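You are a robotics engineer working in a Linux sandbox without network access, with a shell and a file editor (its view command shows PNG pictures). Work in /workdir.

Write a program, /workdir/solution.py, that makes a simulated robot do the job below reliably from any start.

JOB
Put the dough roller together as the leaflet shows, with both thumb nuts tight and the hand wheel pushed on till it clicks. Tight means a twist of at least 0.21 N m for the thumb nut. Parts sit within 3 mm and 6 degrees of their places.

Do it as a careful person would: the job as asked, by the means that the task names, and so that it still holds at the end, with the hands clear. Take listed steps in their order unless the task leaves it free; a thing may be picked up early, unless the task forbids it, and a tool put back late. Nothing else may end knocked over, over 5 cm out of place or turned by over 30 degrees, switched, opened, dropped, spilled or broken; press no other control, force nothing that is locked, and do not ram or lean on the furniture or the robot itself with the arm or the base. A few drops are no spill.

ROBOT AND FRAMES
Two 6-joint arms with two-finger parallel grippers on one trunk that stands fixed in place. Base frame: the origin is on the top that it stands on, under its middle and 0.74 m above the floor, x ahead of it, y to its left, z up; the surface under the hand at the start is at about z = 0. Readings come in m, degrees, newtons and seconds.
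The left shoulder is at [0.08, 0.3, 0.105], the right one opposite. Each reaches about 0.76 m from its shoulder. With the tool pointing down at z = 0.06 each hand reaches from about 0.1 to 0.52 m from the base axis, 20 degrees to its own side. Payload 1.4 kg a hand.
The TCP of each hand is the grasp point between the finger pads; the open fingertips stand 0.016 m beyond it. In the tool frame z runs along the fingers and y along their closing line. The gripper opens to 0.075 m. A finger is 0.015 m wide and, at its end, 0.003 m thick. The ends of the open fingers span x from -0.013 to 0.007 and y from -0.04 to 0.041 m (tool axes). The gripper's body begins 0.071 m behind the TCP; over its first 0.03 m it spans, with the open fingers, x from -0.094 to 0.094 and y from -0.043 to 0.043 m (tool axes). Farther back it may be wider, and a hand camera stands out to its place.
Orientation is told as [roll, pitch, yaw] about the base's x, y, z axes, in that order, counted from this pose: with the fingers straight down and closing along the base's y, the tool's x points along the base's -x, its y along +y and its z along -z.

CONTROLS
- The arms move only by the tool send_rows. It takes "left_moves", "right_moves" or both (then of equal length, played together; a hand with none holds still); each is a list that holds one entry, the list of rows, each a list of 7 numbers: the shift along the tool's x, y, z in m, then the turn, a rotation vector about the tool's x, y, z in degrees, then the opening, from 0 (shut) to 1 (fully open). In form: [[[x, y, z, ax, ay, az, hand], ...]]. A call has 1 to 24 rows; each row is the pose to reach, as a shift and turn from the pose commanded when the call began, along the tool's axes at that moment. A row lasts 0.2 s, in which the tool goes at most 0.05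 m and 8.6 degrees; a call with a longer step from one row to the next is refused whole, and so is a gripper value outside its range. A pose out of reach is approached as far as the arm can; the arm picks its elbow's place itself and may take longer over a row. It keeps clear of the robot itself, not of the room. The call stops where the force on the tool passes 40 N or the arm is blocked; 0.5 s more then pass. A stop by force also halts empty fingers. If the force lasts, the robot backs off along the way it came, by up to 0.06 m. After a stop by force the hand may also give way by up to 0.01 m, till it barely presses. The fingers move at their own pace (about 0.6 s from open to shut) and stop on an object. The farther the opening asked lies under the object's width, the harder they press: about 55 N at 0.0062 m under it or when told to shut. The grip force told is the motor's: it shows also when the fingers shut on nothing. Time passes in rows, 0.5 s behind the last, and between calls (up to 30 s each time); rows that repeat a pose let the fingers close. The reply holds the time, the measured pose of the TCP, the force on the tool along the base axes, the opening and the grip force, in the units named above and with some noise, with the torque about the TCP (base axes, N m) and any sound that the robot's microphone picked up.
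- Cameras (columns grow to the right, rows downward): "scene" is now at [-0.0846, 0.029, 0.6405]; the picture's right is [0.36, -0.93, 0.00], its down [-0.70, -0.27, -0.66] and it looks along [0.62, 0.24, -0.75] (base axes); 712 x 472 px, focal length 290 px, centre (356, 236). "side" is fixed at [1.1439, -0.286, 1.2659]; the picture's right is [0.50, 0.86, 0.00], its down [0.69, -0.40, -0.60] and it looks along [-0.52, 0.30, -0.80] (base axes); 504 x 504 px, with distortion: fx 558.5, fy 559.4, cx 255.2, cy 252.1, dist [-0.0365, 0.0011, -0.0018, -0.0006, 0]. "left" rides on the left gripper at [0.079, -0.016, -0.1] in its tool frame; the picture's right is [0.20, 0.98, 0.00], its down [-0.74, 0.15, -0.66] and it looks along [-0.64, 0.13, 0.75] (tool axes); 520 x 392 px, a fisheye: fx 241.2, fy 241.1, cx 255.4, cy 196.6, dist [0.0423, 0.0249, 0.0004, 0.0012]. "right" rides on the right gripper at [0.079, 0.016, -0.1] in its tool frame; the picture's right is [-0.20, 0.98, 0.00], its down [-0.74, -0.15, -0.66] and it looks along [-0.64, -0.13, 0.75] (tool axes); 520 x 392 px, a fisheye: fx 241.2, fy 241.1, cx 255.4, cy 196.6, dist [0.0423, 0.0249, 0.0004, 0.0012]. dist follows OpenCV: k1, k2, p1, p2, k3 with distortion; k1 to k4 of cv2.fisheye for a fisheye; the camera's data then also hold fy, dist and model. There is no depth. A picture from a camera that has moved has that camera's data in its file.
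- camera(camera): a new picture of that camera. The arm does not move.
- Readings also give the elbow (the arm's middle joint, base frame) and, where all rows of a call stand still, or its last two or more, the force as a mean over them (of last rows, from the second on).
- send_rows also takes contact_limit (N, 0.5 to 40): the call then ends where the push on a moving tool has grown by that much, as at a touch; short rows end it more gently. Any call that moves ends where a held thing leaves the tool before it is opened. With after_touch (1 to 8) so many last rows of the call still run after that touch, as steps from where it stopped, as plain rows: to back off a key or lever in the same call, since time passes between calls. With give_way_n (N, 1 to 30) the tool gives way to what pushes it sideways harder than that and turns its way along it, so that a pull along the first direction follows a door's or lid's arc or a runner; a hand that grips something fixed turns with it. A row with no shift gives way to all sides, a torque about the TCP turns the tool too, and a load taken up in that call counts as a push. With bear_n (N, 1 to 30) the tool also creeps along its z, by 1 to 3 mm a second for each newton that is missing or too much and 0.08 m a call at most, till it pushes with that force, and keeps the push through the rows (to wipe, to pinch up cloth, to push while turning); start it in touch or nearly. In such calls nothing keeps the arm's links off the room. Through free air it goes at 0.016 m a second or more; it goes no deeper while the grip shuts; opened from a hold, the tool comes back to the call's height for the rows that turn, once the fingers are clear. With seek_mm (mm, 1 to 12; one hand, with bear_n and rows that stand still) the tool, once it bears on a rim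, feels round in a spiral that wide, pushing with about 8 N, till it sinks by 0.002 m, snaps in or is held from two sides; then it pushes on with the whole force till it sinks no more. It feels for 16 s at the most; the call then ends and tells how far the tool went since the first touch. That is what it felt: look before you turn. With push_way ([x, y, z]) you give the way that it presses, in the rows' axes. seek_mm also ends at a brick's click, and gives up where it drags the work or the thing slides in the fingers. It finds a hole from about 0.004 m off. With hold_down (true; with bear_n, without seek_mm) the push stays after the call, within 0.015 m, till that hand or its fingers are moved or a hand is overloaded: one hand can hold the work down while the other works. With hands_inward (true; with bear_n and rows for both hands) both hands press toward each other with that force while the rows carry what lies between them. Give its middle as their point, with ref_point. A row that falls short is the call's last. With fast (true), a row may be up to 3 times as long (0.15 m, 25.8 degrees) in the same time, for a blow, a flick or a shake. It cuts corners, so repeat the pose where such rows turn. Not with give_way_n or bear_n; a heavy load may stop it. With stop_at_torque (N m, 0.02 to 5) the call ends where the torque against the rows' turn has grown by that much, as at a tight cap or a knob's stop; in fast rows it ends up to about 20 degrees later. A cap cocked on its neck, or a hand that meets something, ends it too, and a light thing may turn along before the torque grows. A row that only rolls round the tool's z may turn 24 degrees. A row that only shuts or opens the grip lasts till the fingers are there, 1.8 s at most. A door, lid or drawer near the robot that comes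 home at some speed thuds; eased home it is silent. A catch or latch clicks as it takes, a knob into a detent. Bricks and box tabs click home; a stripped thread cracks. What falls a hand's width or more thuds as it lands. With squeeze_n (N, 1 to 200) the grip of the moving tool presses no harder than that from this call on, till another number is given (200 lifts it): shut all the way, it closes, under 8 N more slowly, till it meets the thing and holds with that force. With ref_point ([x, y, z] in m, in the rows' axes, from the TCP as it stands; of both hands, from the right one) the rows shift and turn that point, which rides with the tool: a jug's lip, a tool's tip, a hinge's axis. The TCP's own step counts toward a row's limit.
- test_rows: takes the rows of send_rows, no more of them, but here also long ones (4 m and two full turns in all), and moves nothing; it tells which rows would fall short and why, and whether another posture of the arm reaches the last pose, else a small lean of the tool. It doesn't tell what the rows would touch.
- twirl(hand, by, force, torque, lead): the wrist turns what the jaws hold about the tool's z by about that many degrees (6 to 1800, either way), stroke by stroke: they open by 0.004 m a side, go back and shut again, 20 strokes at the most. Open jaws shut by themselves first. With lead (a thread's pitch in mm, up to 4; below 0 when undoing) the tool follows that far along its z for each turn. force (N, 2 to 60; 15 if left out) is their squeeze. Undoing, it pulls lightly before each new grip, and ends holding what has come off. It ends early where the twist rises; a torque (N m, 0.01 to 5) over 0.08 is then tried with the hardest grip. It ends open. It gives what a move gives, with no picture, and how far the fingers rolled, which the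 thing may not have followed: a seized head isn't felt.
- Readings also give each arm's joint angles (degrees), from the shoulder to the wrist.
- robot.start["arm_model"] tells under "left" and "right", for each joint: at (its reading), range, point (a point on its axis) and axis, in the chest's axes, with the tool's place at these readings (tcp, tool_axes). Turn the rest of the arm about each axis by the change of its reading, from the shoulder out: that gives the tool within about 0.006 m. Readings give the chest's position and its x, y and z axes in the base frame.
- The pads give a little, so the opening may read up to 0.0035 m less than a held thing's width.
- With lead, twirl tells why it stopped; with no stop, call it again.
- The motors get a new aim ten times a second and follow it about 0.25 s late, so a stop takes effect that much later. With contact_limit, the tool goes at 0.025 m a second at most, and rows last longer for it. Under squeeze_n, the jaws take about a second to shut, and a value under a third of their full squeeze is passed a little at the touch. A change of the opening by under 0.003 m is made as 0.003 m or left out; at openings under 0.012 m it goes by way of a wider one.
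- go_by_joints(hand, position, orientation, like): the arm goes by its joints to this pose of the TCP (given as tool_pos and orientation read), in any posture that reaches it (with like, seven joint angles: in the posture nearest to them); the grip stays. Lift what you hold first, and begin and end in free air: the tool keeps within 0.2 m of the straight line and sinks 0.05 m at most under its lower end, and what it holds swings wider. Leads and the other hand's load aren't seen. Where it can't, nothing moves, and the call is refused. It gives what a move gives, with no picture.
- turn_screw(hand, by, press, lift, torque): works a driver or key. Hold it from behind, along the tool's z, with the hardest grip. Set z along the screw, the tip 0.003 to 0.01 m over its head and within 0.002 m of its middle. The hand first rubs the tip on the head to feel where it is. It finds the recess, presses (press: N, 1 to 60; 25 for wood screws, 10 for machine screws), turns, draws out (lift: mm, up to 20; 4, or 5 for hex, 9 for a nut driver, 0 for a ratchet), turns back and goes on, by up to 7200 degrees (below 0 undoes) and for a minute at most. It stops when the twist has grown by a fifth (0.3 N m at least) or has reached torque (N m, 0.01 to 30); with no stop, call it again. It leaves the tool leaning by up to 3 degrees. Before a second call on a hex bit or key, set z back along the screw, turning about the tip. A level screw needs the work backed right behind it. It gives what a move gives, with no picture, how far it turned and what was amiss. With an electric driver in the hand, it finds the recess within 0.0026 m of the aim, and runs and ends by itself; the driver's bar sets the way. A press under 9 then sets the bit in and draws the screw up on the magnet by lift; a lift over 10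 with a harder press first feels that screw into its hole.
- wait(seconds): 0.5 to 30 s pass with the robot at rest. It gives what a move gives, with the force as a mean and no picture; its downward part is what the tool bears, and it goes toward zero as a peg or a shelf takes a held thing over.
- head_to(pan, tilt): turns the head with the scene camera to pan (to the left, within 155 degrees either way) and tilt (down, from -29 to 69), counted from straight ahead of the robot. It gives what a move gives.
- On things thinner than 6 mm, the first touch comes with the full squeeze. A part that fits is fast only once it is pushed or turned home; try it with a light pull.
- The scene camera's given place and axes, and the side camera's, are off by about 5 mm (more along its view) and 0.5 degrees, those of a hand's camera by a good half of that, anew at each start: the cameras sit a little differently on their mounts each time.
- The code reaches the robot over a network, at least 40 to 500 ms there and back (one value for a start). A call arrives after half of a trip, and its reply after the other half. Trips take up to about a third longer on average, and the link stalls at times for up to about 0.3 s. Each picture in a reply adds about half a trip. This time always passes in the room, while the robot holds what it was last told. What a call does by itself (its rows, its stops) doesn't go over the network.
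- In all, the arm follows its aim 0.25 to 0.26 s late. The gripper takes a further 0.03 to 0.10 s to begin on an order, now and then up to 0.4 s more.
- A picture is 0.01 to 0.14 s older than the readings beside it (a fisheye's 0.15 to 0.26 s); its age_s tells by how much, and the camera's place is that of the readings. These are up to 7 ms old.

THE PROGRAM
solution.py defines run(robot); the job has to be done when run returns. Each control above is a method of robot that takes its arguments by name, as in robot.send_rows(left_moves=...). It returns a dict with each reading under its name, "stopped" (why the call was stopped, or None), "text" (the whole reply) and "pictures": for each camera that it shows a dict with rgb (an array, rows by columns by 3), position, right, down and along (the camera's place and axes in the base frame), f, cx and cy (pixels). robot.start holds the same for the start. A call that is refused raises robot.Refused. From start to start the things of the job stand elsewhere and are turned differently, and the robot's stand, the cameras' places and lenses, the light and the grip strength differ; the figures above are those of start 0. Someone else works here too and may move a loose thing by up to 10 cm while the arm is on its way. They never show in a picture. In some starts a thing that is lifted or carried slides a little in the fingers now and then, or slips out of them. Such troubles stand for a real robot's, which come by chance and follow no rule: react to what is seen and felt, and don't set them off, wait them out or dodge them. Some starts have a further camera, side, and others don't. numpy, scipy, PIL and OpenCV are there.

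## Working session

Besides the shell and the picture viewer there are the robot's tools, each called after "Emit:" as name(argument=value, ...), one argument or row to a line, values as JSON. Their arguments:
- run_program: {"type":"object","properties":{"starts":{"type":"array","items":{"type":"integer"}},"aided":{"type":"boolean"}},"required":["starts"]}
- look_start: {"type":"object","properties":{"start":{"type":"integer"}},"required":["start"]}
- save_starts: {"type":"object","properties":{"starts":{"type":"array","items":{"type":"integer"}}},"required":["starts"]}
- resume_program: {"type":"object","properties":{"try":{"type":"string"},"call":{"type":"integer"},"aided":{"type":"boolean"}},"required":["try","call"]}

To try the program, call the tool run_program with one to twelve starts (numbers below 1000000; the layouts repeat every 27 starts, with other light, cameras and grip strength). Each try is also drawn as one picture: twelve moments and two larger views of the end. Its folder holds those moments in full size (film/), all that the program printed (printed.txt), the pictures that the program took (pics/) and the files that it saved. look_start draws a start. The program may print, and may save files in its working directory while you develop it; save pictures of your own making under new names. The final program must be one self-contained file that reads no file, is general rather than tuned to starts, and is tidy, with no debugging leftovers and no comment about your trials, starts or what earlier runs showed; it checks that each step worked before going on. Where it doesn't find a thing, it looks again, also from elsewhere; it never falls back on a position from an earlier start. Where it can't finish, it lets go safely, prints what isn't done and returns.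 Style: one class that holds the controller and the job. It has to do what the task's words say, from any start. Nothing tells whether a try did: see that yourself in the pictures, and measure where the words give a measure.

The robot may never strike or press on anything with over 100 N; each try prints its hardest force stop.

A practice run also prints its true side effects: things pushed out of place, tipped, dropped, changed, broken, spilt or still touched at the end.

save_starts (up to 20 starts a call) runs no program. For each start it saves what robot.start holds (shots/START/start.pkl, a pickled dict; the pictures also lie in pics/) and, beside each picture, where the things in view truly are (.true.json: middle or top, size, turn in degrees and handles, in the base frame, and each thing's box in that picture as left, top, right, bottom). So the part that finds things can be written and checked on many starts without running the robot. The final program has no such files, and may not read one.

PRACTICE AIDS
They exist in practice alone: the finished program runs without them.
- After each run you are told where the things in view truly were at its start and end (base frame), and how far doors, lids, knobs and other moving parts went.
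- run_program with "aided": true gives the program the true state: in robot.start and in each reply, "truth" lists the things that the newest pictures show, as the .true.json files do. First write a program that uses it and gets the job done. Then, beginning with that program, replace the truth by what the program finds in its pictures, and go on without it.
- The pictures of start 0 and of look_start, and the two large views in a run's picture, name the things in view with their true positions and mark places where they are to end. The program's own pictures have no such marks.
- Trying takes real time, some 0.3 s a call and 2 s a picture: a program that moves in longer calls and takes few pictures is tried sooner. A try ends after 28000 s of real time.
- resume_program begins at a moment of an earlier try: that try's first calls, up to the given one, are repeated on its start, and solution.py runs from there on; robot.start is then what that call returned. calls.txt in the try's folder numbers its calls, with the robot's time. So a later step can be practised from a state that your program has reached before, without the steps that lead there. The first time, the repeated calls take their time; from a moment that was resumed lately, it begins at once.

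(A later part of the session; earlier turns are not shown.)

```bash
cd /workdir && cat src/d_vision.py src/e_hand.py
```

```text
# ---------------------------------------------------------------- pictures

def ramp(value, zero, one):
    return np.clip((value - zero) / (one - zero), 0, 1)


def view_of(picture):
    """A picture made ready for fitting: its lens, its colours, and where it is usable."""
    rgb = picture["rgb"].astype(np.float32)
    axes = np.array([picture["right"], picture["down"], picture["along"]], float).T
    view = Record(pose=pose(rot(rotvec(axes)), picture["position"]), fisheye=picture.get("model") == "fisheye",
                  focal=np.array([picture["f"], picture.get("fy", picture["f"])]),
                  centre=np.array([picture["cx"], picture["cy"]]), dist=picture.get("dist"), rgb=picture["rgb"],
                  sees=lambda P: P[:, 2] > 0.02)
    view.colour = cv2.GaussianBlur(rgb @ np.float32([[1 / 3, 1.2, 0.5], [1 / 3, -1.2, 0.5], [1 / 3, 0, -1]]), (0, 0), 0.6)
    view.free = np.zeros(rgb.shape[:2], np.uint8)
    view.free[2:-2, 2:-2] = 1
    if view.fisheye:
        view.free[norm(np.indices(rgb.shape[:2]).T - view.centre[::-1], axis=-1).T > 285] = 0
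    view.whole = view.free.copy()
    return view


def tints_of(view):
    """For each tint, how much each pixel looks like it rather than like the wooden table."""
    rgb, usable = view.rgb.astype(np.float32), view.free > 0
    r, g, b = np.moveaxis(np.log(cv2.GaussianBlur(rgb, (0, 0), 0.8) + 25), -1, 0)
    light, red, yellow = (r + g + b) / 3, 1.6 * (r - g), 1.2 * ((r + g) / 2 - b)
    grey = usable & (np.abs(red) < 0.22) & (np.abs(yellow) < 0.25) & (light > 4.0)
    if grey.sum() > 500:
        red, yellow = red - np.percentile(red[grey], 20), yellow - np.percentile(yellow[grey], 15)
    wood = np.float32(usable & (light > 4.3) & (red > 0.15) & (red < 0.75) & (yellow > 0.17) & (yellow < 1.6 * red) & (yellow > 0.8 * red))
    wide = [cv2.GaussianBlur(cv2.resize(wood * a, None, fx=0.25, fy=0.25, interpolation=cv2.INTER_AREA), (0, 0), 5)
            + 0.01 * np.median(a[wood > 0] if wood.any() else a) for a in (light, red, yellow, 1 + 0 * light)]
    table = [cv2.resize(a / wide[3], rgb.shape[1::-1]) for a in wide[:3]]
    light, hue = light - table[0], (red + yellow) / np.maximum(table[1] + table[2], 0.3)
    tints = np.zeros((6,) + rgb.shape[:2], np.float32)
    tints[WHITE] = ramp(hue, 0.65, 0.35) * ramp(yellow, -0.25, -0.15) * ramp(light, -0.2, 0.1)
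    tints[RED] = ramp(red - table[1], 0.1, 0.35) * ramp(red - yellow, 0.05, 0.2)
    tints[BLUE] = ramp(yellow, -0.05, -0.2)
    tints[BLACK] = ramp(hue + 0.5 * np.minimum(light + 0.2, 0), 0.7, 0.4) * ramp(yellow, -0.25, -0.1) * ramp(light, 0.15, -0.15)
    shine = ramp(light, 0.08, 0.22) * ramp(hue + light, 0.55, 0.8)
    tints[BRASS] = np.maximum(ramp(yellow - table[2], 0.12, 0.3), shine) * ramp(hue, 0.15, 0.35) * ramp(red - yellow, 0.3, 0.15)
    return tints


def project(view, P):
    """Pixels of points in the camera's frame."""
    if not view.fisheye:
        return P[..., :2] / np.maximum(P[..., 2:], 1e-3) * view.focal + view.centre
    off = np.hypot(P[..., 0], P[..., 1]) + 1e-12
    angle = np.minimum(np.arctan2(off, P[..., 2]), 1.4)
    bent = angle * np.polyval([*view.dist[::-1], 1], angle * angle)
    return P[..., :2] * (bent / off)[..., None] * view.focal + view.centre


def sample(image, pixels):
    flat = pixels.astype(np.float32).reshape(len(pixels), -1, 2)
    return cv2.remap(image, flat, None, cv2.INTER_LINEAR).reshape(pixels.shape[:-1] + image.shape[2:])


def read(view, T, P):
    """The colours along a band of points on a thing at T (base frame), its mean tints, and whether all of it is seen."""
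    pixels = project(view, apply(inv(view.pose) @ T, P))
    return Record(colour=sample(view.colour, pixels).mean(1), tints=[sample(t, pixels).mean() for t in view.tints],
                  seen=sample(view.free, pixels).min() > 0)


def finger_lines(side, width):
    return (FINGERS + np.array([[Y], [-Y]]) * width / 2) * [1, side, 1]


def hide(view, P, border=2):
    """Marks the picture as unusable within the hull of these points (camera frame)."""
    hull = cv2.convexHull(np.int32(np.clip(project(view, P), -5000, 5000).round()))
    cv2.fillPoly(view.free, [hull], 0)
    cv2.polylines(view.free, [hull], True, 0, 2 * border)


def hide_hand(view, side, width, mount):
    share = np.linspace(0, 1, 5)[:, None, None]
    body = np.array([[8, -62, -68], [8, 0, -68], [8, 62, -68], [8, 62, -110], [8, -62, -110]]) / 1e3
    roots = [line[0] + np.array([[6, 0, 0], [-90, 0, 0], [6, -line[0, 1] * 1e3, 0], [-90, -line[0, 1] * 1e3, 0]]) / 1e3
             for line in finger_lines(side, width)]
    for corners in (*finger_lines(side, width), body, *roots):
        hide(view, apply(inv(mount), (corners * share + np.roll(corners, 1, 0) * (1 - share)).reshape(-1, 3)))


def hide_balls(view, balls):
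    """Marks the picture as unusable behind these balls (base frame)."""
    P = apply(inv(view.pose), balls[:, :3])
    for pixel, depth, radius in zip(project(view, P), P[:, 2], balls[:, 3]):
        if depth > 0.1 and norm(pixel) < 3000:
            cv2.circle(view.free, tuple(map(int, pixel)), int(1.15 * view.focal[0] * radius / depth + 4), 0, -1)


def past_fingers(P, eye, width):
    """Which points (tool frame) the hand's camera sees beside or before the fingers."""
    seen = P[:, 2] > -0.06
    for axis, level in ((0, 0.007), (1, width / 2), (1, -width / 2)):
        share = (level - eye[axis]) / (P[:, axis] - eye[axis] + 1e-12)
        x, y, z = (eye + share[:, None] * (P - eye)).T * 1e3
        thick = np.interp(-z, [-15, 12, 50], [3, 8, 24])
        inside = (z < 16) & (x < 7.5) & (x > np.interp(-z, [-16, 2, 33, 68], [-6, -22, -48, -82]))
        inside &= (np.abs(y) > 500 * width - 0.8) & (np.abs(y) < 500 * width + thick + 1)
        seen &= ~(inside & (share > 0) & (share < 1.004))
    return seen


def finger_edges(side, width):
    """Points on the fingers' outlines: place, tangent and weight, as edges_in gives them."""
    P, tangent = [], []
    for line, (k, count) in product(finger_lines(side, width), ((0, 5), (1, 20), (2, 10), (4, 14), (5, 10))):
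        P.append(line[k] + np.linspace(0.1, 0.9, count)[:, None] * (line[k + 1] - line[k]))
        tangent.append(np.tile(0.002 * unit(line[k + 1] - line[k]), (count, 1)))
    return np.vstack(P), np.vstack(tangent), np.ones(sum(map(len, P)))


def find_mount(view, side, width):
    """Where the hand's camera sits in the tool frame, from the fingers that it sees."""
    nominal = inv(np.diag([1, side, 1, 1]) @ MOUNT @ np.diag([side, 1, 1, 1]))
    edges = P, tangent, _ = finger_edges(side, width)
    pixels = project(view, apply(nominal, P))
    normals = unit(project(view, apply(nominal, P + 0.01 * tangent)) - pixels)[:, ::-1] * [1, -1]
    middles = pixels.reshape(2, -1, 2).mean(1).repeat(len(P) // 2, 0)
    normals *= np.sign(((pixels - middles) * normals).sum(1))[:, None]
    shifts = np.array(list(product(np.arange(-0.012, 0.0121, 0.0015), repeat=3)))
    pixels = project(view, apply(nominal, P + shifts[:, None]))
    light = np.log(cv2.GaussianBlur(view.colour[..., 0], (0, 0), 1.0) + 15)
    contrast = np.clip(sample(light, pixels + 2 * normals) - sample(light, pixels - 2 * normals), -0.3, 0.3).mean(1)
    found = align(view, edges, nominal @ shift(shifts[contrast.argmax()]), nominal, variance(3, 3, 3, 0.2, 0.2, 0.2), (3, 2, 2, 1.5))
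    return inv(found.pose), found.quality


def edges_in(view, shape, T, others=()):
    """The visible edge points of a shape at pose T; `others` are (shape, pose) that may hide them. Camera frame."""
    index, P, _ = seen_edges(shape, inv(T)[:3, 3])
    rays = apply(T, P)
    keep = np.flatnonzero((sample(view.free, project(view, rays)) > 0) & view.sees(rays)) if len(P) else index
    for other, where in others:
        back = inv(where)
        keep = keep[ray_hits(other, back[:3, 3], rays[keep] @ back[:3, :3].T).min(1) > 0.997]
    return P[keep], shape.tangent[index[keep]] * shape.step, shape.weight[index[keep]]


def match(view, pixels, normals, reach):
    """The offset along each normal to the likeliest edge in the picture, and how clear that edge is."""
    step = 0.5 if reach < 4 else 1.0
    across = np.arange(-reach - 1.5 * step - 0.5, reach + 1.5 * step + 0.51, step)
    along = np.multiply.outer([-1.0, 0, 1], normals[:, ::-1] * [1, -1]).swapaxes(0, 1)
    strip = sample(view.colour, pixels[:, None, None] + across[:, None, None] * normals[:, None, None] + along[:, None]).mean(2)
    k = round(1 / step)
    slope = norm(strip[:, k:] - strip[:, :-k], axis=-1) / (strip[..., 0].mean(1, keepdims=True) + 25)
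    across = (across[k:] + across[:-k]) / 2
    peak = (slope[:, 1:-1] >= slope[:, 2:]) & (slope[:, 1:-1] > slope[:, :-2])
    best = (peak * np.sqrt(np.minimum(slope[:, 1:-1], 0.2)) * np.exp(-(across[1:-1] / reach) ** 2)).argmax(1) + 1
    rows = np.arange(len(best))
    a, b, c = (slope[rows, best + k] for k in (-1, 0, 1))
    offset = across[best] + step * np.clip(0.5 * (a - c) / (a - 2 * b + c - 1e-9), -0.5, 0.5)
    return offset, ramp(b, 0.015, 0.075) * peak[rows, best - 1] * (sample(view.free, pixels + offset[:, None] * normals) > 0)


def align(view, edges, T, prior, spread, reaches):
    """Moves pose T till the edge points lie on the picture's edges. `spread` is the prior's covariance.

    A seventh unknown lets the outline swell by a fraction of a pixel, as blur makes it do."""
    P, tangent, weight = edges
    if len(P) < 8:
        return Record(pose=T, quality=0.0, support=0.0, information=np.zeros((6, 6)))
    stiffness = np.eye(7) / 0.2 ** 2
    stiffness[:6, :6] = np.linalg.inv(spread)
    for reach in reaches:
        Q = apply(T, P)
        pixels = project(view, Q)
        run = (project(view, Q + 0.01 * tangent @ T[:3, :3].T) - pixels) * 100
        normals = unit(run)[:, ::-1] * [1, -1]
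        offset, clear = match(view, pixels, normals, reach)
        share = weight * np.minimum(1, norm(run, axis=1) / 2)
        slope = np.stack([((project(view, Q + 1e-5 * e) - pixels) * normals).sum(1) * 1e5 for e in T[:3, :3].T], 1)
        swell = (slope * (P - P.mean(0))).sum(1)
        J = np.column_stack([slope, np.cross(P, slope), unit(swell) * np.sqrt(len(P))])
        back, d = np.r_[gap(np.eye(4), inv(T) @ prior), 0], np.zeros(7)
        for scale in (0.6, 0.6, 0.25, 0.25, 0.25):
            trust = share * clear / (1 + ((offset - J @ d) / max(0.5, reach * scale)) ** 2) ** 2
            H = (J.T * trust) @ J
            d = np.linalg.solve(H + stiffness, J.T @ (trust * offset) + stiffness @ back)
        T = T @ twist(d[:6])
    support = (share * clear * (np.abs(offset - J @ d) < 0.8)).sum()
    return Record(pose=T, quality=support / share.sum(), support=support,
                  information=H[:6, :6] - np.outer(H[6, :6], H[6, :6]) / (H[6, 6] + stiffness[6, 6]))


def fit(view, shape, T, spread, others=(), prior=None, wide=False):
    prior = T if prior is None else prior
    for reaches in [(14, 10, 7)] * wide + [(4, 3, 3), (2, 2, 1.5)]:
        found = align(view, edges_in(view, shape, T, others), T, prior, spread, reaches)
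        T = found.pose
    return found


def agreement(view, shape, poses, depth):
    """For each pose (camera frame), how well the colours change across the shape's outline."""
    eyes = inv(poses)[:, :3, 3] - shape.centre
    _, first, group = np.unique(np.round(np.column_stack([4 * unit(eyes), 2 * np.log2(norm(eyes, axis=1))])),
                                axis=0, return_index=True, return_inverse=True)
    marks = np.float32([outline(shape, eye + shape.centre) for eye in eyes[first]])[group]
    poses, stack, score, usable = np.float32(poses), view.tints.reshape(6, -1), 0, True
    height, width = view.free.shape
    for way in (-1, 1):
        pixels = project(view, apply(poses, marks[..., :3] + way * depth * marks[..., 3:6]))
        cell = np.int32(np.clip(pixels[..., 1] + 0.5, 0, height - 1)) * width + np.int32(np.clip(pixels[..., 0] + 0.5, 0, width - 1))
        score, usable = score - way * stack[marks[..., 6].astype(int), cell], usable & (view.free.ravel()[cell] > 0)
    return (score * usable).sum(1) / np.maximum(usable.sum(1), 0.6 * usable.shape[1])


def climb(view, shape, poses, spread, rounds=5, count=300):
    """A random search round these poses (camera frame), narrowing as it goes. Gives the best and its score."""
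    random, root = np.random.default_rng(0), np.linalg.cholesky(spread + 1e-14 * np.eye(6))
    pixel = norm(apply(poses[0], shape.centre)) / view.focal[0]
    reach = np.sqrt(np.diag(spread)[:3].max() + np.diag(spread)[3:].max() * shape.extent.max() ** 2 / 2)
    for k in range(rounds):
        steps = random.normal(size=(count, 6)) @ root.T * 0.55 ** k
        poses = np.concatenate([poses, poses[np.arange(count) % len(poses)] @ pose(rot(steps[:, 3:]), steps[:, :3])])
        score = agreement(view, shape, poses, float(np.clip(reach * 0.55 ** k / 2, 1.5 * pixel, 0.008)))
        poses = poses[np.argsort(-score)[:8]]
    return poses[0], score.max()


def variance(*sigma):
    """A pose's covariance from its spread: three lengths in mm, three angles in degrees."""
    return np.diag(np.r_[np.array(sigma[:3]) / 1e3, rad(sigma[3:])] ** 2)


def spot(view, kind, centre, radius, count, allowed=None):
    """Looks for things of a kind that stand on the table round `centre`. Gives fits in the base frame, best first."""
    shape, rest, eye = SHAPES[kind], RESTS[kind], inv(view.pose)
    size = norm(shape.extent[:2])
    step = float(np.clip(size / 6, 0.005, 0.012))
    grid = np.array(list(product(np.arange(-radius, radius + step, step), repeat=2))) + centre[:2]
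    main = max(shape.solids, key=lambda s: (s.tint != PLAIN) * s.half.prod() * (norm(s.mid[:2]) < 0.02))
    grid = np.column_stack([grid, 0 * grid[:, 0] + apply(rest, main.mid)[2]])
    pixels = project(view, apply(eye, grid)).reshape(round(len(grid) ** 0.5), -1, 2)
    likely = np.where(sample(view.free, pixels) > 0, sample(view.tints[main.tint], pixels), size > 0.15).ravel() > 0.3
    grid = grid[likely | (kind in ("leaflet", "frame"))]
    grid = grid[allowed(grid)] if allowed and len(grid) else grid
    if not len(grid):
        return []
    period = PERIODS.get(kind, 2 * np.pi)
    yaws = np.arange(-period / 2, period / 2, min(1.6 * step / size, 0.5))
    pick = np.random.default_rng(0).permutation(len(grid) * len(yaws))[:30000]
    spots = np.column_stack([grid[pick // len(yaws), :2], yaws[pick % len(yaws)]])
    poses = eye @ planar(*spots.T) @ rest
    score = np.concatenate([agreement(view, shape, poses[k:k + 3000], min(0.8 * step, 0.008)) for k in range(0, len(poses), 3000)])
    turn = np.degrees(yaws[1] - yaws[0]) if len(yaws) > 1 else 0.1
    level = np.kron(np.eye(2), rest[:3, :3].T)
    found = []
    while len(found) < count and score.max() > 0.15:
        close = norm(spots[:, :2] - spots[score.argmax(), :2], axis=1) < max(0.03, 0.35 * size)
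        tries, left = [], np.where(close, score, -1)
        while len(tries) < 3 and left.max() > 0.65 * score.max():
            best = left.argmax()
            T, colour = climb(view, shape, poses[best:best + 1], level @ variance(*[step * 1e3] * 2, 1.5, 0, 0, turn) @ level.T, 4, 150)
            tries.append(fit(view, shape, T, level @ variance(5, 5, 2, 0.5, 0.5, 8) @ level.T))
            tries[-1].colour = colour
            left[np.abs(wrap(spots[:, 2] - spots[best, 2], period)) < 0.6] = -1
        found.append(max(tries, key=lambda f: f.quality + 2 * f.colour))
        found[-1].pose = view.pose @ found[-1].pose
        score[close] = -1
    return sorted(found, key=lambda f: -f.quality - f.colour)


def spot_tins(view, xs, ys):
    """Looks for tins by their edges alone, since they mirror the table's colour. Gives poses in the base frame."""
    shape, eye = SHAPES["tin"], view.pose[:3, 3]
    x, y = np.array(list(product(xs, ys))).T
    poses = inv(view.pose) @ planar(x, y, np.arctan2(y - eye[1], x - eye[0]))
    _, P, out = seen_edges(shape, inv(poses)[:, :3, 3].mean(0))
    inner, outer = (project(view, apply(poses, P + way * 0.005 * out)) for way in (-1, 1))
    a, b = sample(view.colour, inner), sample(view.colour, outer)
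    contrast = np.minimum(norm(a - b, axis=-1) / (a[..., 0] + b[..., 0] + 50), 0.1)
    score, found = (contrast * sample(view.free, inner) * sample(view.free, outer)).mean(1), []
    for _ in range(3):
        close = np.hypot(x - x[score.argmax()], y - y[score.argmax()]) < 0.1
        fits = [fit(view, shape, T, variance(10, 10, 2, 0.3, 0.3, 0.1)) for T in poses[np.argsort(-score * close)[:4]]]
        found.append(max(fits, key=lambda f: f.quality * f.support))
        score[close] = 0
    return [view.pose @ f.pose for f in found if f.quality > 0.42 and f.support > 70]


# ---------------------------------------------------------------- the hand's bulk, and ways to hold things

def hand_balls(side, width):
    """Rows of place (tool frame) and radius that fill the hand."""
    rows = [(x, y, -85.5, 14.5) for x, y in product(np.linspace(-80, -7, 6), np.linspace(-29, 29, 5))]
    for t in np.linspace(0, 1, 9):
        rows += [(-89 + 91 * t, y, -76, 5) for y in (-38, 38)] + [(x, -38 + 76 * t, -76, 5) for x in (-89, 2)]
    rows += [(-44, 0, z, 30) for z in (-120, -145)] + [(89, -18 * side, -112, 20)] + [(x, 0, -135, 14) for x in (0, 30, 60)]
    for z, r in ((13.5, 2), (9, 2), (4.5, 2.2), (0, 2.4), (-6, 3), (-13, 3.8), (-22, 5.5), (-33, 8), (-46, 11), (-60, 12)):
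        far = np.interp(-z, [-15.3, 2, 33, 58], [-6, -23, -58, -94])
        rows += [(x, s * (500 * width + r), z, r) for x in np.linspace(7 - r, far + r, 6) for s in (-1, 1)]
    return np.array(rows) / 1e3


def link_balls(points):
    """Balls along the arm's links, from the points on its joints' axes."""
    balls = []
    for first, radius, count in ((1, 0.045, 7), (2, 0.04, 8), (3, 0.04, 3)):
        share = np.linspace(0, 1, count)[:, None]
        P = points[..., first, None, :] * (1 - share) + points[..., first + 1, None, :] * share
        balls.append(np.concatenate([P, 0 * P[..., :1] + radius], -1))
    return np.concatenate(balls, -2)


def room_for(P, radius, obstacles, enough=0.03):
    """The least distance of each set of balls from the obstacles, which are (shape, pose)."""
    radius, flat = np.broadcast_to(radius, P.shape[:-1]).ravel(), P.reshape(-1, 3).T.copy()
    room = np.full(len(radius), enough)
    for shape, T in obstacles:
        middle, half = apply(T, shape.centre), np.abs(T[:3, :3]) @ shape.extent + enough
        near = np.flatnonzero(flat[2] - radius < middle[2] + half[2])
        for k in (0, 1):
            near = near[np.abs(flat[k, near] - middle[k]) - radius[near] < half[k]]
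        if len(near):
            room[near] = np.minimum(room[near], distance(shape, apply(inv(T), flat[:, near].T)) - radius[near])
    return room.reshape(P.shape[:-1]).min(-1)


def room_at_bases(P, radius):
    """The least distance of each set of balls from the space that the robot keeps free round its arms' feet."""
    P = np.abs(np.stack([P[..., 0], np.abs(P[..., 1]), P[..., 2]], -1) - arm_base(1))
    foot, column = (norm(np.maximum(P - core, 0), axis=-1) for core in ([0.017, 0.091, 0.039], [0, 0, 0.13]))
    return (np.minimum(foot - 0.032, column - 0.066) - radius).min(-1)


TIP = np.array([0.001, 0, 0.012])


def holds(points, headings, leans, best_lean, tilts=(0,), tip=TIP):
    """Tool poses in a part's frame with the fingertips at these points (mm), and how awkward each is."""
    rows = np.array([(*p, h, lean, t) for p, h, lean, t in product(points, headings, leans, tilts)])
    R = Rotation.from_euler("ZXY", rows[:, [3, 5, 4]] * [1, 1, -1], degrees=True).as_matrix() @ DOWN
    return pose(R, rows[:, :3] / 1e3 - R @ tip), ((rows[:, 4] - best_lean) / 50) ** 2 + (rows[:, 5] / 40) ** 2 + (rows[:, 1] / 45) ** 2


def turned(axis, degrees):
    return pose(rot(np.outer(rad(degrees), axis)))


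def handling(grasps, width, entry, turns, above=None, fall=0, loose=0, span=0, way=Z, mass=0.0, turn_cost=0.0,
             skews=(0,), tilts=(0,), tolerance=(0.6, 0.6, 2.5, 2, 2, 1.5)):
    """How a kind of part is held (`width`) and where it begins to engage (`entry`, along `way` from its seat).

    `turns` are the ways round in which it may go in, `fall` is how far it may slide home by itself, and `loose`
    how far from home it then stays. It engages `span` to either side of its middle. In a tight place the fingers
    may come askew or tilted, since they right the part as they close."""
    return Record(grasps=grasps[0], cost=grasps[1], width=width / 1e3, entry=entry / 1e3, above=(above or entry + 28) / 1e3,
                  fall=fall / 1e3, loose=loose / 1e3, ends=np.outer([-span, span], Y) / 1e3, way=way, mass=mass, turns=turns,
                  turn_cost=turn_cost + np.zeros(len(turns)), skews=list(product(skews, tilts)), tolerance=variance(*tolerance))


LEANS, HALF_TURN = range(-45, 51, 5), turned(Z, [0, 180])
NUT_RIM = (0, 0, 12)
LOWER_AXIS = SLOT_FLOOR + BRASS_HEIGHT
UPPER_AXIS = LOWER_AXIS + BLUE_HEIGHT
BLOCK = dict(width=25.4, turns=HALF_TURN, skews=(0, 15, -15, 30, -30), tilts=(0, 20, -20))
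ROLLER = dict(grasps=holds([(0, 0, 0)], (-90, 90), LEANS, -15, range(-30, 31, 10), 0 * TIP), width=44, entry=9, span=CHEEK,
              mass=0.68, turns=turned(Y, range(-40, 41, 10)), turn_cost=(np.arange(-40, 41, 10) / 35) ** 2,
              tolerance=(0.8, 0.8, 2.5, 0.7, 6, 0.5))
HANDLING = {
    "bearing": handling(holds([(0, 0, 11)], (0, 180), LEANS, 10), entry=POST_TOP - SLOT_FLOOR, fall=45, mass=0.08, **BLOCK),
    "block": handling(holds([(0, 0, 30)], (0, 180), LEANS, 10), entry=POST_TOP - LOWER_AXIS, fall=20, mass=0.04, **BLOCK),
    "cap": handling(holds([(0, 0, 16)], (0, 180), LEANS, 10), entry=POST_TOP - UPPER_AXIS, fall=15, mass=0.08, **BLOCK),
    "drive roller": handling(above=POST_TOP - LOWER_AXIS + 20, **ROLLER),
    "upper roller": handling(above=POST_TOP - UPPER_AXIS + 25, **ROLLER),
    "bridge": handling(holds([(0, y, 13) for y in (0, 25, -25, 55, -55)], (-90, 90), LEANS, -15), 22, STUD_TOP - POST_TOP,
                       (turned(Y, [0, -4, -8])[:, None] @ HALF_TURN).reshape(-1, 4, 4), fall=6, span=CHEEK, mass=0.2,
                       turn_cost=np.repeat([0, 1.5, 4], 2), skews=(0, 15, -15, 30, -30), tolerance=(0.4, 0.4, 2, 0.7, 2, 0.2)),
    "nut": handling(holds([NUT_RIM], range(0, 360, 20), range(0, 51, 5), 20), 31, STUD_TOP - NUT_SEAT,
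                    turned(Z, range(0, 360, 20)), loose=7.5),
    "plate": handling(holds([(0, y, 7) for y in (0, 20, -20, 45, -45, 70, -70)], (-90, 90), LEANS, -15), 55,
                      REST_PIN_TOP - REST_TOP, (turned(Y, [0, 5])[:, None] @ HALF_TURN).reshape(-1, 4, 4), above=29, fall=9,
                      span=PLATE_Y, turn_cost=np.repeat([0, 1.5], 2), skews=(0, 8, -8, 15, -15), tolerance=(0.5, 0.5, 2, 1, 2, 0.3)),
    "wheel": handling(holds([(-29, 0, 5)], (0,), range(10, 61, 5), 25), 16, 18, turned(Y, range(-30, 31, 10)), way=-Y),
}

# Look-alikes are sought together, and large things first.
ROLLERS = ("drive roller", "upper roller")
ON_STANDS = (*ROLLERS, "wheel")
FAMILIES = [ROLLERS, ("wheel",), ("plate",), ("bridge",), ("block",), ("bearing", "cap"), ("nut",)]

# The leaflet's steps: a kind of part, and its seats in the frame.
STEPS = [(kind, [shift(np.array(seat) / 1e3) for seat in seats]) for kind, seats in (
    ("bearing", [(0, s * CHEEK, SLOT_FLOOR) for s in (1, -1)]),
    ("drive roller", [(0, 0, LOWER_AXIS)]),
    ("block", [(0, s * CHEEK, LOWER_AXIS) for s in (1, -1)]),
    ("upper roller", [(0, 0, UPPER_AXIS)]),
    ("cap", [(0, s * CHEEK, UPPER_AXIS) for s in (1, -1)]),
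    ("bridge", [(0, 0, POST_TOP)]),
    ("nut", [(STUD, s * CHEEK, NUT_SEAT) for s in (1, -1)]),
    ("plate", [(s * PLATE_X, 0, REST_TOP) for s in (1, -1)]),
    ("wheel", [(0, -147, LOWER_AXIS)]))]
```

```bash
cd /workdir && cat src/f_control.py src/g_job.py
```

```text
# ---------------------------------------------------------------- the controller and the job

PLAY = rad([0.5, 1.1, 1.0, 1.2, 1.1, 0.8])          # how far a joint's aim must lead before friction lets it go
SCATTER = rad([0.15, 0.2, 0.3, 0.15, 0.1, 0.1])     # how exactly a joint then stops
STIFFNESS = np.array([80.0, 80, 80, 10, 10, 10])    # N m per radian
UNMODELLED = np.diag(np.r_[rad([0.2] * 6), 0, 0] ** 2)
LIFT, UNFOLD = np.array([0.0, -1, 0, 0, 0, 0]), np.array([0.0, 0, -1, 0, 0, 0])
TOUCH, MARGIN, HOVER = 0.0015, 0.025, 0.045
STROKE_STEP = 7.0                                   # degrees between the grasps round a nut
TWIST, WRIST_DRAG = 0.45, 0.25                      # N m: what a nut is given, and what friction adds to the reading


class Assembler:
    def __init__(self, robot):
        self.robot = robot
        self.arms = [Record(name=name, side=side, held=None, failed=[], opening=FULL_OPENING, lead=np.array([-PLAY, PLAY]),
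                            error=np.zeros(8), doubt=np.diag(np.r_[rad([1.5, 1.2, 1.2, 3.5, 2, 2]), 0.006, 0.006] ** 2))
                     for name, side in (("left", 1), ("right", -1))]
        self.things, self.fitted, self.fixtures, self.mistaken = [], [], [], []
        self.frame, self.snapped = None, False
        self.take(robot.start)

    # ------------------------------------------------------------ where the arms are
    # A posture holds the joints as the motors read them. `error` is what the cameras show them to be off by.

    def take(self, reply):
        self.reply = reply
        self.snapped |= "snap" in reply.get("text", "")
        for arm in self.arms:
            R = Rotation.from_euler("xyz", reply[arm.name + "_orientation"], degrees=True).as_matrix() @ DOWN
            arm.q, arm.width = inverse(arm.side, pose(R, reply[arm.name + "_tool_pos"])), reply[arm.name + "_width"]
            if np.isnan(arm.q).any():
                angles = np.delete(reply[arm.name + "_joint angles"], 2) - 90 * np.eye(6)[4]
                arm.q = rad(angles) * [-arm.side, 1, 1, 1, arm.side, -arm.side]

    def tool(self, arm, q=None):
        return shift([*arm.error[6:], 0]) @ forward(arm.side, (arm.q if q is None else q) + arm.error[:6])[0]

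    def posture(self, arm, T):
        return inverse(arm.side, shift([*-arm.error[6:], 0]) @ T) - arm.error[:6]

    def motion(self, arm, point, q=None):
        """How each joint moves and turns a point that rides with the tool."""
        return jacobian(arm.side, (arm.q if q is None else q) + arm.error[:6], point - [*arm.error[6:], 0])

    def balls(self, arm, q, width):
        T, points, _ = forward(arm.side, q + arm.error[:6])
        hand = hand_balls(arm.side, width)
        P = apply(T, hand[:, :3])
        hand = np.concatenate([P, np.broadcast_to(hand[:, 3:], P.shape[:-1] + (1,))], -1)
        return np.concatenate([hand, link_balls(points)], -2) + [*arm.error[6:], 0, 0]

    def obstacles(self, without=None):
        return self.fixtures + [(SHAPES[t.kind], t.pose) for t in self.things + self.fitted
                                if t is not without and not any(t is arm.held for arm in self.arms)]

    def room(self, arm, q, width, without=None, floor=-0.006):
        """For each posture, how far the arm and what it holds stay from everything else."""
        balls, hand = self.balls(arm, q, width), hand_balls(arm.side, width)
        if arm.held and arm.held is not without:
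            P = SHAPES[arm.held.kind].P
            P = apply(self.tool(arm, q) @ arm.held.grip, P[::len(P) // 250 + 1])
            balls = np.concatenate([balls, np.concatenate([P, 0 * P[..., :1]], -1)], -2)
        T, points, axes = forward(arm.side, q)
        wrist_out = ((points[..., 4, :] - points[..., 0, :]) * np.cross(axes[..., 1, :], Z)).sum(-1) - 0.06
        return np.min([(balls[..., 2] - balls[..., 3]).min(-1) - floor, wrist_out, room_at_bases(apply(T, hand[:, :3]), hand[:, 3]),
                       room_for(balls[..., :3], balls[..., 3], self.obstacles(without))], 0)

    # ------------------------------------------------------------ moving

    def bend(self, arm, q, force, point):
        """How far the aim must lie beyond a posture for this force at a point."""
        return np.asarray(force) @ self.motion(arm, point, q)[:3] / STIFFNESS

    def sag(self, arm, q):
        if not arm.held:
            return 0 * q
        return self.bend(arm, q, 9.8 * HANDLING[arm.held.kind].mass * Z, (self.tool(arm, q) @ arm.held.grip)[:3, 3])

    def rest(self, arm, q):
        """The aim at which no joint wants to leave a posture."""
        return q + arm.lead.mean(0) + self.sag(arm, q)

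    def anchor(self, arm):
        """Sets the aim anew where the arm stands, or just above if that is refused, since rows count from the aim."""
        for lift in np.arange(0, 0.2, 0.02):
            arm.aim = np.clip(self.rest(arm, arm.q) + lift * (LIFT + UNFOLD), LOW + 0.01, HIGH - 0.01)
            T = forward(arm.side, arm.aim)[0]
            with suppress(self.robot.Refused):
                return self.take(self.robot.go_by_joints(
                    hand=arm.name, position=T[:3, 3].tolist(), like=list(self.reply[arm.name + "_joint angles"]),
                    orientation=Rotation.from_matrix(T[:3, :3] @ DOWN).as_euler("xyz", degrees=True).tolist()))
        raise RuntimeError(f"the {arm.name} arm is stuck")

    def play(self, arm, aims, pace=1.0, **options):
        """Leads the arm's aim through these joint angles. False if something stopped it."""
        rows = [arm.aim]
        for aim in np.clip(aims, LOW + 0.002, HIGH - 0.002):
            T = forward(arm.side, np.linspace(rows[-1], aim, 9))[0]
            steps = gap(T[:-1], T[1:])
            count = 8 * max(norm(steps[:, :3], axis=1).max() / 0.047, norm(steps[:, 3:], axis=1).max() / rad(8.2),
                            np.abs(aim - rows[-1]).max() / rad(80)) / pace
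            rows += list(np.linspace(rows[-1], aim, int(count) + 2)[1:])
        for first in range(1, len(rows), 24):
            part = np.array(rows[first - 1:first + 24])
            T = forward(arm.side, part)[0]
            steps = gap(np.eye(4), inv(T[0]) @ T[1:])
            moves = np.column_stack([steps[:, :3], np.degrees(steps[:, 3:]), [arm.opening / FULL_OPENING] * len(steps)])
            self.take(self.robot.send_rows(**{arm.name + "_moves": [moves.tolist()]}, **options))
            arm.aim = part[-1]
            if self.reply["stopped"] or "out of reach" in self.reply["text"]:
                self.anchor(arm)
                return False
        return True

    def follow(self, arm, path, pace=1.0, pause=0, relax=True, free=True):
        """Goes through postures, leading each joint by its play, and relaxes at the end."""
        aims, last, way = [], arm.q, np.zeros(6)
        for q in path:
            before, way = way, np.where(np.abs(q - last) > rad(0.03), np.sign(q - last), 0)
            lead = arm.lead.mean(0) + way * (arm.lead[1] - arm.lead[0]) / 2
            if (way != before).any() and (pause or not aims):
                aims.append(last + lead + self.sag(arm, last))
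            aims += [q + lead + self.sag(arm, q)] * (1 + pause)
            last, run = q, np.abs(q - last)
        aims += [aims[-1]] * (3 - pause) + [self.rest(arm, last)] * relax
        arm.doubt = arm.doubt + UNMODELLED * min(4 * norm(last - arm.q) ** 2, 4)
        arrived = self.play(arm, aims, pace)
        if arrived and free:
            miss = np.clip(last - arm.q, -0.025, 0.025) * (run > rad(0.6)) * (0.2 if run.max() < rad(25) else 0.07)
            arm.lead = np.clip(arm.lead + miss * [1 + (way < 0), 1 + (way > 0)], [-2.2 * PLAY, 0.3 * PLAY], [-0.3 * PLAY, 2.2 * PLAY])
        return arrived

    def glide(self, arm, T, pace=0.5, **options):
        """Takes the tool straight to a pose."""
        start = self.tool(arm)
        path = self.posture(arm, between(start, T, int(norm(T[:3, 3] - start[:3, 3]) / 0.02) + 1))
        if np.isnan(path[-1]).any():
            return False
        return self.follow(arm, path[~np.isnan(path).any(1)], pace, **options)

    def trim(self, arm, T, point, tolerance, tries=3):
        """Brings the tool to a pose with as few joints as will do. `point` (tool frame) is what has to be right.

        Friction allows no small steps, so a joint takes a run-up for them. True if the tool had to be moved."""
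        scale = 1 / np.sqrt(np.diag(tolerance))
        for done in range(tries):
            here = self.tool(arm) @ shift(point)
            miss = gap(here, T @ shift(point)) * scale
            J, options = self.motion(arm, here[:3, 3]) * scale[:, None], []
            for used in np.array(list(product((False, True), repeat=6))):
                change = np.zeros(6)
                change[used] = np.linalg.solve(J[:, used].T @ J[:, used] + 400 * np.eye(used.sum()), J[:, used].T @ miss)
                change = np.clip(arm.q + change, LOW + 0.02, HIGH - 0.02) * used - arm.q * used
                options.append((norm(miss - J @ change) ** 2 + norm(J * SCATTER * used) ** 2 + 0.5 * used.any(), change))
            change = min(options, key=lambda option: option[0])[1]
            if np.abs(miss).max() < 1 or not change.any():
                return done > 0
            run_up = -np.sign(change) * rad(0.8) * (np.abs(change) < rad(0.7))
            if not self.follow(arm, [arm.q + run_up] * int(run_up.any()) + [arm.q + change], pause=1):
                break
        return True

    def route(self, arm, goal):
        """Postures that lead to the goal clear of everything: straight, over the top, or by a detour."""
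        start, random = arm.q, np.random.default_rng(0)
        ends = self.room(arm, np.array([start, goal]), arm.opening, floor=0.04)
        ups = [(q, LIFT if q[1] > 0.15 or q[2] < 1.1 else UNFOLD) for q in (start, goal)]

        def shortfall(path):
            q = np.vstack([np.linspace(a, b, int(np.abs(b - a).max() / 0.025) + 2) for a, b in zip([start] + path, path)])
            P = self.tool(arm, q)[:, :3, 3]
            gone = np.r_[0, np.cumsum(norm(np.diff(P, axis=0), axis=1))]
            need = np.minimum(MARGIN, np.minimum(ends[0] + 0.15 * gone, ends[1] + 0.15 * (gone[-1] - gone)) - 0.002)
            return (need - self.room(arm, q, arm.opening, floor=0.04)).max()

        def routes():
            yield [goal]
            for lifts in sorted(product(range(5), repeat=2), key=sum)[1:]:
                yield [q + rad(10) * lift * up for (q, up), lift in zip(ups, lifts) if lift] + [goal]
            for _ in range(150):
                via = [q + random.uniform(5, 35) * rad(up + random.normal(size=6) * [0.3, 0.2, 0.5, 0.7, 0.5, 0.7]) for q, up in ups]
                yield [np.clip(q, LOW + 0.05, HIGH - 0.05) for q in via] + [goal]

        best = (np.inf, None)
        for count, path in enumerate(routes()):
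            best = min(best, (shortfall(path), path), key=lambda option: option[0])
            if best[0] <= (0.003 if count > 24 else 0):
                break
        return best[1]

    def travel(self, arm, goal):
        """Goes to a posture, with the other arm out of the way. False if it doesn't get there."""
        other = self.arms[arm is self.arms[0]]
        if other.q[0] * other.side < 1.2 or self.tool(other)[2, 3] < 0.18:
            self.follow(other, self.route(other, self.parked(other)), pause=1)
        for _ in range(2):
            if np.abs(arm.q - goal).max() > 0.06:
                self.follow(arm, self.route(arm, np.clip(goal, LOW, HIGH)), pause=1)
        return np.abs(arm.q - goal).max() < 0.15

    def parked(self, arm, heading=75):
        return rad([heading * arm.side, -15, 95, 82, 0, 0])

    def set_fingers(self, arm, opening):
        arm.opening = min(opening, FULL_OPENING)
        self.play(arm, [arm.aim] * 2)

    def relax(self, arm):
        self.play(arm, [self.rest(arm, arm.q)])

    def rise(self, arm, height, way=Z):
        """Moves the tool straight up, or as nearly so as the joints allow."""
        if not self.glide(arm, shift(height * way) @ self.tool(arm)) or self.reply["stopped"]:
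            self.follow(arm, [arm.q + LIFT * height / 0.4], 0.5)

    # ------------------------------------------------------------ looking

    def look(self, arm):
        return self.hand_view(arm, self.robot.camera(camera=arm.name)["pictures"][arm.name])

    def hand_view(self, arm, picture):
        view = view_of(picture)
        hide_hand(view, arm.side, arm.width, arm.mount)
        view.pose, view.tints = self.tool(arm) @ arm.mount, tints_of(view)
        return view

    def look_round(self, pan, tilt):
        self.take(self.robot.head_to(pan=pan, tilt=tilt))
        return self.robot.camera(camera="scene")["pictures"]["scene"]

    def scene_view(self, picture):
        view = view_of(picture)
        for arm in self.arms:
            hide_balls(view, self.balls(arm, arm.q, arm.width))
        view.tints = tints_of(view)
        return view

    def screens(self, arm, view, without):
        """What may hide a thing in this view, in the camera's frame."""
        eye = inv(view.pose)
        screens = [(shape, eye @ T) for shape, T in self.obstacles() if T is not without and shape is not SHAPES["leaflet"]]
        return screens + ([(SHAPES[arm.held.kind], inv(arm.mount) @ arm.held.grip)] if arm and arm.held else [])

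    def sight(self, arm, view, shape, T, doubt):
        """Fits a thing that stands at about T, and learns from it how far the arm's readings are off."""
        H = -np.kron(np.eye(2), T[:3, :3].T) @ np.column_stack([self.motion(arm, T[:3, 3]), np.eye(6)[:, :2]])
        spread = H @ (arm.doubt + UNMODELLED) @ H.T + doubt
        expected, others = inv(view.pose) @ T, self.screens(arm, view, T)
        found = fit(view, shape, expected, spread, others)
        if found.quality < 0.85:
            found = max(found, fit(view, shape, climb(view, shape, expected[None], 2 * spread)[0], spread, others, expected),
                        key=lambda f: f.quality)
        d = gap(np.eye(4), inv(expected) @ found.pose)
        found.surprise = d @ np.linalg.solve(spread, d)
        if found.quality < 0.55 or found.support < 25 or found.surprise > 40:
            return None
        gain = arm.doubt @ H.T @ np.linalg.inv(spread)
        arm.error = arm.error + gain @ d
        arm.doubt = arm.doubt - gain @ (spread - np.linalg.inv(found.information + np.linalg.inv(spread))) @ gain.T + 0.02 * UNMODELLED
        view.pose = self.tool(arm) @ arm.mount
        return view.pose @ found.pose

    def sight_frame(self, arm, view):
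        seen = self.sight(arm, view, SHAPES["frame"], self.frame, variance(0.5, 0.5, 0.3, 0.05, 0.05, 0.1))
        if seen is not None:
            arm.frame = seen
        return seen is not None

    def sight_held(self, arm, view):
        """Finds how the held part sits in the fingers."""
        thing, eye = arm.held, inv(arm.mount)
        shape, expected = SHAPES[thing.kind], eye @ thing.grip
        close = Record(**vars(view) | {"free": view.whole, "sees": lambda P: past_fingers(apply(arm.mount, P), arm.mount[:3, 3], arm.width)})
        others = [(other, inv(view.pose) @ T) for other, T in self.obstacles()]
        back = inv(thing.grip)
        carry = np.kron(np.eye(2), back[:3, :3])
        carry[:3, 3:] = np.cross(back[:3, 3], back[:3, :3].T).T
        spread = carry @ variance(2, 1, 2, 1.5, 4, 1.5) @ carry.T
        found = fit(close, shape, expected, spread, others)
        if found.quality < 0.8:
            found = max(found, fit(close, shape, expected, spread, others, wide=True),
                        fit(close, shape, climb(view, shape, expected[None], 6 * spread)[0], spread, others), key=lambda f: f.quality)
        if found.quality > 0.55:
            thing.grip = arm.mount @ found.pose
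        return found.quality > 0.55

    # ------------------------------------------------------------ finding the parts

    def open_table(self, P, nearest=0.07):
        """Which places may hold a loose part."""
        free = (np.abs(apply(inv(self.frame), P)[:, :2]) > [0.104, 0.14]).any(1) & (norm(P[:, :2], axis=1) > 0.07)
        reach = np.min([norm((P - arm_base(arm.side))[:, :2], axis=1) for arm in self.arms], 0)
        for shape, T in self.fixtures:
            if shape is SHAPES["leaflet"]:
                free &= (apply(inv(T), P)[:, 0] < 0) | (np.abs(apply(inv(T), P)[:, 1]) > 0.212)
        return free & (reach > nearest) & (reach < 0.8)

    def forget(self, thing):
        self.things = [t for t in self.things if t is not thing]

    def missing(self, family):
        return sum(len(seats) for kind, seats in STEPS if kind in family) - sum(t.kind in family for t in self.things + self.fitted)

    def identify(self, view, family, T):
        """Which of two look-alikes stands at a pose, and which way round. The kind is None if the view doesn't tell."""
        if len(family) == 1:
            return family[0], T
        across = np.linspace(-1, 1, 21)[:, None, None]
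        if family == ROLLERS:
            gear = 0.021 * (np.sin(across) * X + np.cos(across) * Z) + 0.1385 * Y
            ends = [read(view, T @ turn, gear) for turn in HALF_TURN]
            dark = [end.tints[BLACK] - end.colour[:, 0].mean() / 200 if end.seen else -0.3 for end in ends]
            if abs(dark[0] - dark[1]) < 0.15:
                return None, T
            T = T @ HALF_TURN[np.argmax(dark)]
            line = read(view, T, 0.013 * across * X + np.outer([-0.144, -0.148, -0.152], Y))
        else:
            line = read(view, T, 0.0095 * across * X + np.outer([-0.004, 0, 0.004], Y) + 0.02 * Z)
        colour, close = line.colour / (line.colour[:, 0].mean() + 25), norm((T - view.pose)[:3, 3]) < 0.25 and family != ROLLERS
        striped = norm(np.ptp(colour, axis=0)) > 0.25 and norm(np.diff(colour, 2, axis=0), axis=1).max() > 0.08 * close
        wanted = [kind for kind in family if self.missing([kind]) > 0]
        return family[1 - striped] if line.seen else wanted[0] if len(wanted) == 1 else None, T

    def survey(self, view, centre=(0.3, 0.1), radius=0.7):
        """Adds the loose parts that this view shows and that aren't known yet."""
        for shape, T in self.fixtures[:1]:
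            for solid in shape.solids[1:]:
                hide(view, apply(inv(view.pose) @ T, solid.mid + solid.half * list(product((-1, 1), repeat=3))), 1)
        for family in FAMILIES:
            if self.missing(family) <= 0:
                continue
            for found in spot(view, family[0], np.array(centre), radius, len(family) * 2 + 2, self.open_table):
                P = apply(found.pose, SHAPES[family[0]].P[::10])
                taken = room_for(P[None], 0.0, self.obstacles())[0] < 0.002
                known = any(kind in family and norm(place - found.pose[:3, 3]) < 0.02 for kind, place in self.mistaken)
                if self.missing(family) > 0 and not taken and not known and found.quality > 0.65 and found.colour > 0.5:
                    kind, T = self.identify(view, family, found.pose)
                    if kind:
                        T = planar(*T[:2, 3], yaw_of(T)) @ RESTS[kind]
                        self.things.append(Record(kind=kind, pose=T, home=T, sure=False))

    def find_leaflet(self, view):
        if all(shape is not SHAPES["leaflet"] for shape, _ in self.fixtures):
            for found in spot(view, "leaflet", apply(self.frame, [0.15, 0.15, 0]), 0.15, 4):
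                T = inv(self.frame) @ found.pose
                if found.quality > 0.63 and abs(yaw_of(T)) < 0.25 and T[0, 3] > 0.1:
                    self.fixtures.append((SHAPES["leaflet"], found.pose))
                    return

    def find_tins(self, view):
        for T in spot_tins(view, np.arange(0.15, 0.85, 0.008), np.arange(-0.75, -0.1, 0.008)):
            if all(shape is not SHAPES["tin"] or norm((T - known)[:3, 3]) > 0.05 for shape, known in self.fixtures):
                self.fixtures.append((SHAPES["tin"], T))

    def search(self, kinds):
        """Looks about, with the head and then with the hands, till all loose parts of these kinds are known."""
        left, right = self.arms
        for pan, heading in ((-35, 145), (15, 145), (35, -80)):
            if self.missing(kinds) > 0:
                self.travel(right, rad([-130, 20, 62, 80, 0, 0]))
                self.travel(left, rad([heading, 45, 25, 80, 0, 0]))
                view = self.scene_view(self.look_round(pan, 55))
                self.find_leaflet(view)
                self.find_tins(view)
                self.survey(view)
        for arm, heading in ((left, -40), (right, 20), (left, 45), (right, 65), (left, -85), (left, 0), (left, 85), (right, -10)):
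            if self.missing(kinds) > 0:
                self.travel(arm, self.parked(arm, heading * arm.side))
                self.survey(self.look(arm))

    def confirm(self, arm, view, thing):
        """Finds a loose part anew from close by; it may have been moved, or mistaken."""
        family = next(f for f in FAMILIES if thing.kind in f)
        shape, level = SHAPES[thing.kind], np.kron(np.eye(2), thing.pose[:3, :3].T)
        doubt = level @ variance(7, 7, 0.7, 0.3, 0.3, 5) @ level.T
        seen = self.sight(arm, view, shape, thing.pose, doubt)
        if seen is None:
            self.forget(thing)
            return False
        thing.pose = seen
        if family != ROLLERS:
            self.forget(thing)
            thing.kind, thing.sure = self.identify(view, family, seen)[0] or thing.kind, True
            self.things.append(thing)
        return True

    # ------------------------------------------------------------ planning

    def ease(self, arm, tools):
        """How well each tool pose suits the arm: 0 at best, less where it has failed, -inf if it can't be reached."""
        q = self.posture(arm, tools)
        slack = np.nan_to_num(np.minimum(q - LOW, HIGH - q).min(-1), nan=-1)
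        failed = sum(3 * np.exp(-4 * (((tools - T) * [1, 1, 1, 10]) ** 2).sum((-1, -2))) for T in arm.failed)
        return np.where(slack > rad(2), -1.5 * ramp(slack, rad(11), rad(2)) ** 2 - failed, -np.inf)

    def merit(self, arm, tools, width, thing, grace=0.0):
        """The same, with the room round the hand."""
        merit = self.ease(arm, tools)
        able = np.isfinite(merit)
        if able.any():
            room = self.room(arm, self.posture(arm, tools[able]), width, thing) + grace
            merit[able] += np.where(room > -TOUCH, -2 * ramp(room, 0.01, TOUCH) ** 2 - 3 * ramp(room, TOUCH, -TOUCH), -np.inf)
        return merit

    def taking(self, arm, thing, T, skews=((0, 0),)):
        """For each grasp of a part that stands at T: its merit, the tool's pose in the part's frame, and the opening."""
        how, ways = HANDLING[thing.kind], []
        tips = shift(apply(how.grasps, TIP[None])[:, 0])
        for skew, tilt in skews:
            tools = tips @ pose(rot(rad(skew) * Z) @ rot(rad(tilt) * X)) @ inv(tips) @ how.grasps
            gape = min(how.width + 0.016 + 0.0004 * abs(skew), FULL_OPENING)
            merit = sum(self.merit(arm, shift(rise * Z) @ T @ tools, gape, thing) for rise in (0, HOVER)) / 2
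            ways.append((merit - np.hypot(skew, 1.5 * tilt) / 15, tools, gape))
        merit, tools, gapes = map(np.array, zip(*ways))
        return Record(merit=merit.max(0), tools=tools[merit.argmax(0), np.arange(len(tips))], gapes=gapes[merit.argmax(0)])

    def release(self, arm, thing, seats, grasps):
        """How far short of its seat a part has to be let go with these grasps, and the merit of that."""
        how = HANDLING[thing.kind]
        falls = np.arange(0, how.fall + 1e-6, 0.003)
        merit = np.array([self.merit(arm, self.frame @ shift(fall * how.way) @ seats @ grasps, how.width + 0.004, thing) - 25 * fall
                          for fall in falls])
        return falls[merit.argmax(0)], merit.max(0)

    def giving(self, arm, thing, seat):
        """For each grasp, the best way round to put the part in, and its merit."""
        how = HANDLING[thing.kind]
        seats = seat @ how.turns
        above = self.frame @ shift((how.above - 0.01) * how.way) @ seats[:, None] @ how.grasps
        merit = self.ease(arm, above) - how.turn_cost[:, None]
        turn, grasp = np.nonzero(merit >= np.maximum(np.sort(merit, 0)[-min(4, len(seats))], -99))
        merit[:] = -np.inf
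        if len(turn):
            merit[turn, grasp] = (self.merit(arm, above[turn, grasp], how.width, thing) - how.turn_cost[turn]
                                  + self.release(arm, thing, seats[turn], how.grasps[grasp])[1])
        stretch = max(norm((apply(self.frame, seat[:3, 3]) - arm_base(arm.side))[:2]) - 0.49, 0)
        return seats[merit.argmax(0)], merit.max(0) - how.cost - stretch * (50 if thing.kind == "nut" else 15)

    def plan(self, thing, gives):
        """The best way to take a part: straight to its seat, or first to a place on the table where it can be."""
        how = HANDLING[thing.kind]
        takes = [self.taking(arm, thing, thing.pose) for arm in self.arms]
        if max((take.merit - how.cost / 4).max() for take in takes) < -1.5:
            takes = [self.taking(arm, thing, thing.pose, how.skews) for arm in self.arms]

        def choose(merits, bonus=0.0, stop=None):
            k, n = np.unravel_index(np.argmax(merits), np.shape(merits))
            return Record(merit=np.max(merits) + bonus, arm=self.arms[k], thing=thing, grasp=how.grasps[n],
                          tool=takes[k].tools[n], gape=takes[k].gapes[n], seat=gives[k][0][n], stop=stop,
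                          reach=max((take.merit - how.cost / 4).max() for take in takes))

        best = choose([take.merit + give for take, (_, give) in zip(takes, gives)])
        if best.merit > max(give.max() for _, give in gives) - 1.5 or thing.kind in ON_STANDS:
            return best
        spots = np.array(list(product(np.arange(0.12, 0.5, 0.04), np.arange(-0.3, 0.7, 0.04), np.arange(0, np.pi, np.pi / 8))))
        stops = planar(*spots[self.open_table(spots * [1, 1, 0], 0.18)].T)
        P = SHAPES[thing.kind].P
        room = room_for(apply(stops, P[::len(P) // 40]), 0.0, self.obstacles(thing), 0.04)
        stops, room = stops[room > 0.025], room[room > 0.025]

        def rated(merits):
            return np.array([[self.ease(arm, stops @ how.grasps[n]) + merit[n] for n in np.argsort(-merit)[:12]]
                             for arm, merit in zip(self.arms, merits)]).max((0, 1))

        firsts, seconds = [take.merit - how.cost / 4 for take in takes], [give for _, give in gives]
        rough = rated(firsts) + rated(seconds) + 20 * room - norm(stops[:, :3, 3] - self.frame[:3, 3] + 0.15 * X, axis=1)
        for stop in stops[np.argsort(-rough)[:12 * np.isfinite(rough).any()]]:
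            there = np.array([self.taking(arm, thing, stop).merit for arm in self.arms])
            plan = choose(there + firsts, (there + seconds).max() - 1.5, stop)
            best = plan if plan.merit > best.merit + 0.1 else best
        return best

    def shoves(self, thing):
        """Ways to push a part over the table by one of its sides: merit, arm, and the tool's first and last pose."""
        shape = SHAPES[thing.kind]
        for face, slant in product(range(0, 360, 90), (0, 25, -25)):
            inward, way = turned(Z, [face, face + slant])[:, :3, 0]
            places = thing.pose @ shift(np.outer([0.02, 0.04, 0.06], way))
            if room_for(apply(places, shape.P[::10]), 0.0, self.obstacles(thing)).min() < 0.008:
                continue
            reach = min(norm(places[-1, :3, 3] - arm_base(arm.side)) for arm in self.arms)
            gain = max(-4, *(self.taking(arm, thing, places[-1]).merit.max() for arm in self.arms)) - 20 * abs(reach - 0.35)
            ray = 0.008 * Z - np.outer(np.arange(0, 0.15, 0.001), inward)
            tools, _ = holds([1e3 * ray[np.argmax(distance(shape, ray) > 0.017)]], range(0, 360, 30), (0, 20, 40), 0, (0, 20, -20))
            tools = shift([[HOVER * Z], [0 * Z], [0.07 * way]]) @ tools
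            for arm in self.arms:
                merit = self.merit(arm, thing.pose @ tools, 0.012, thing).min(0) + 2 * (tools[1, :, :3, 2] @ -Z)
                yield merit.max() + gain - abs(slant) / 50, arm, *tools[1:, merit.argmax()]
```

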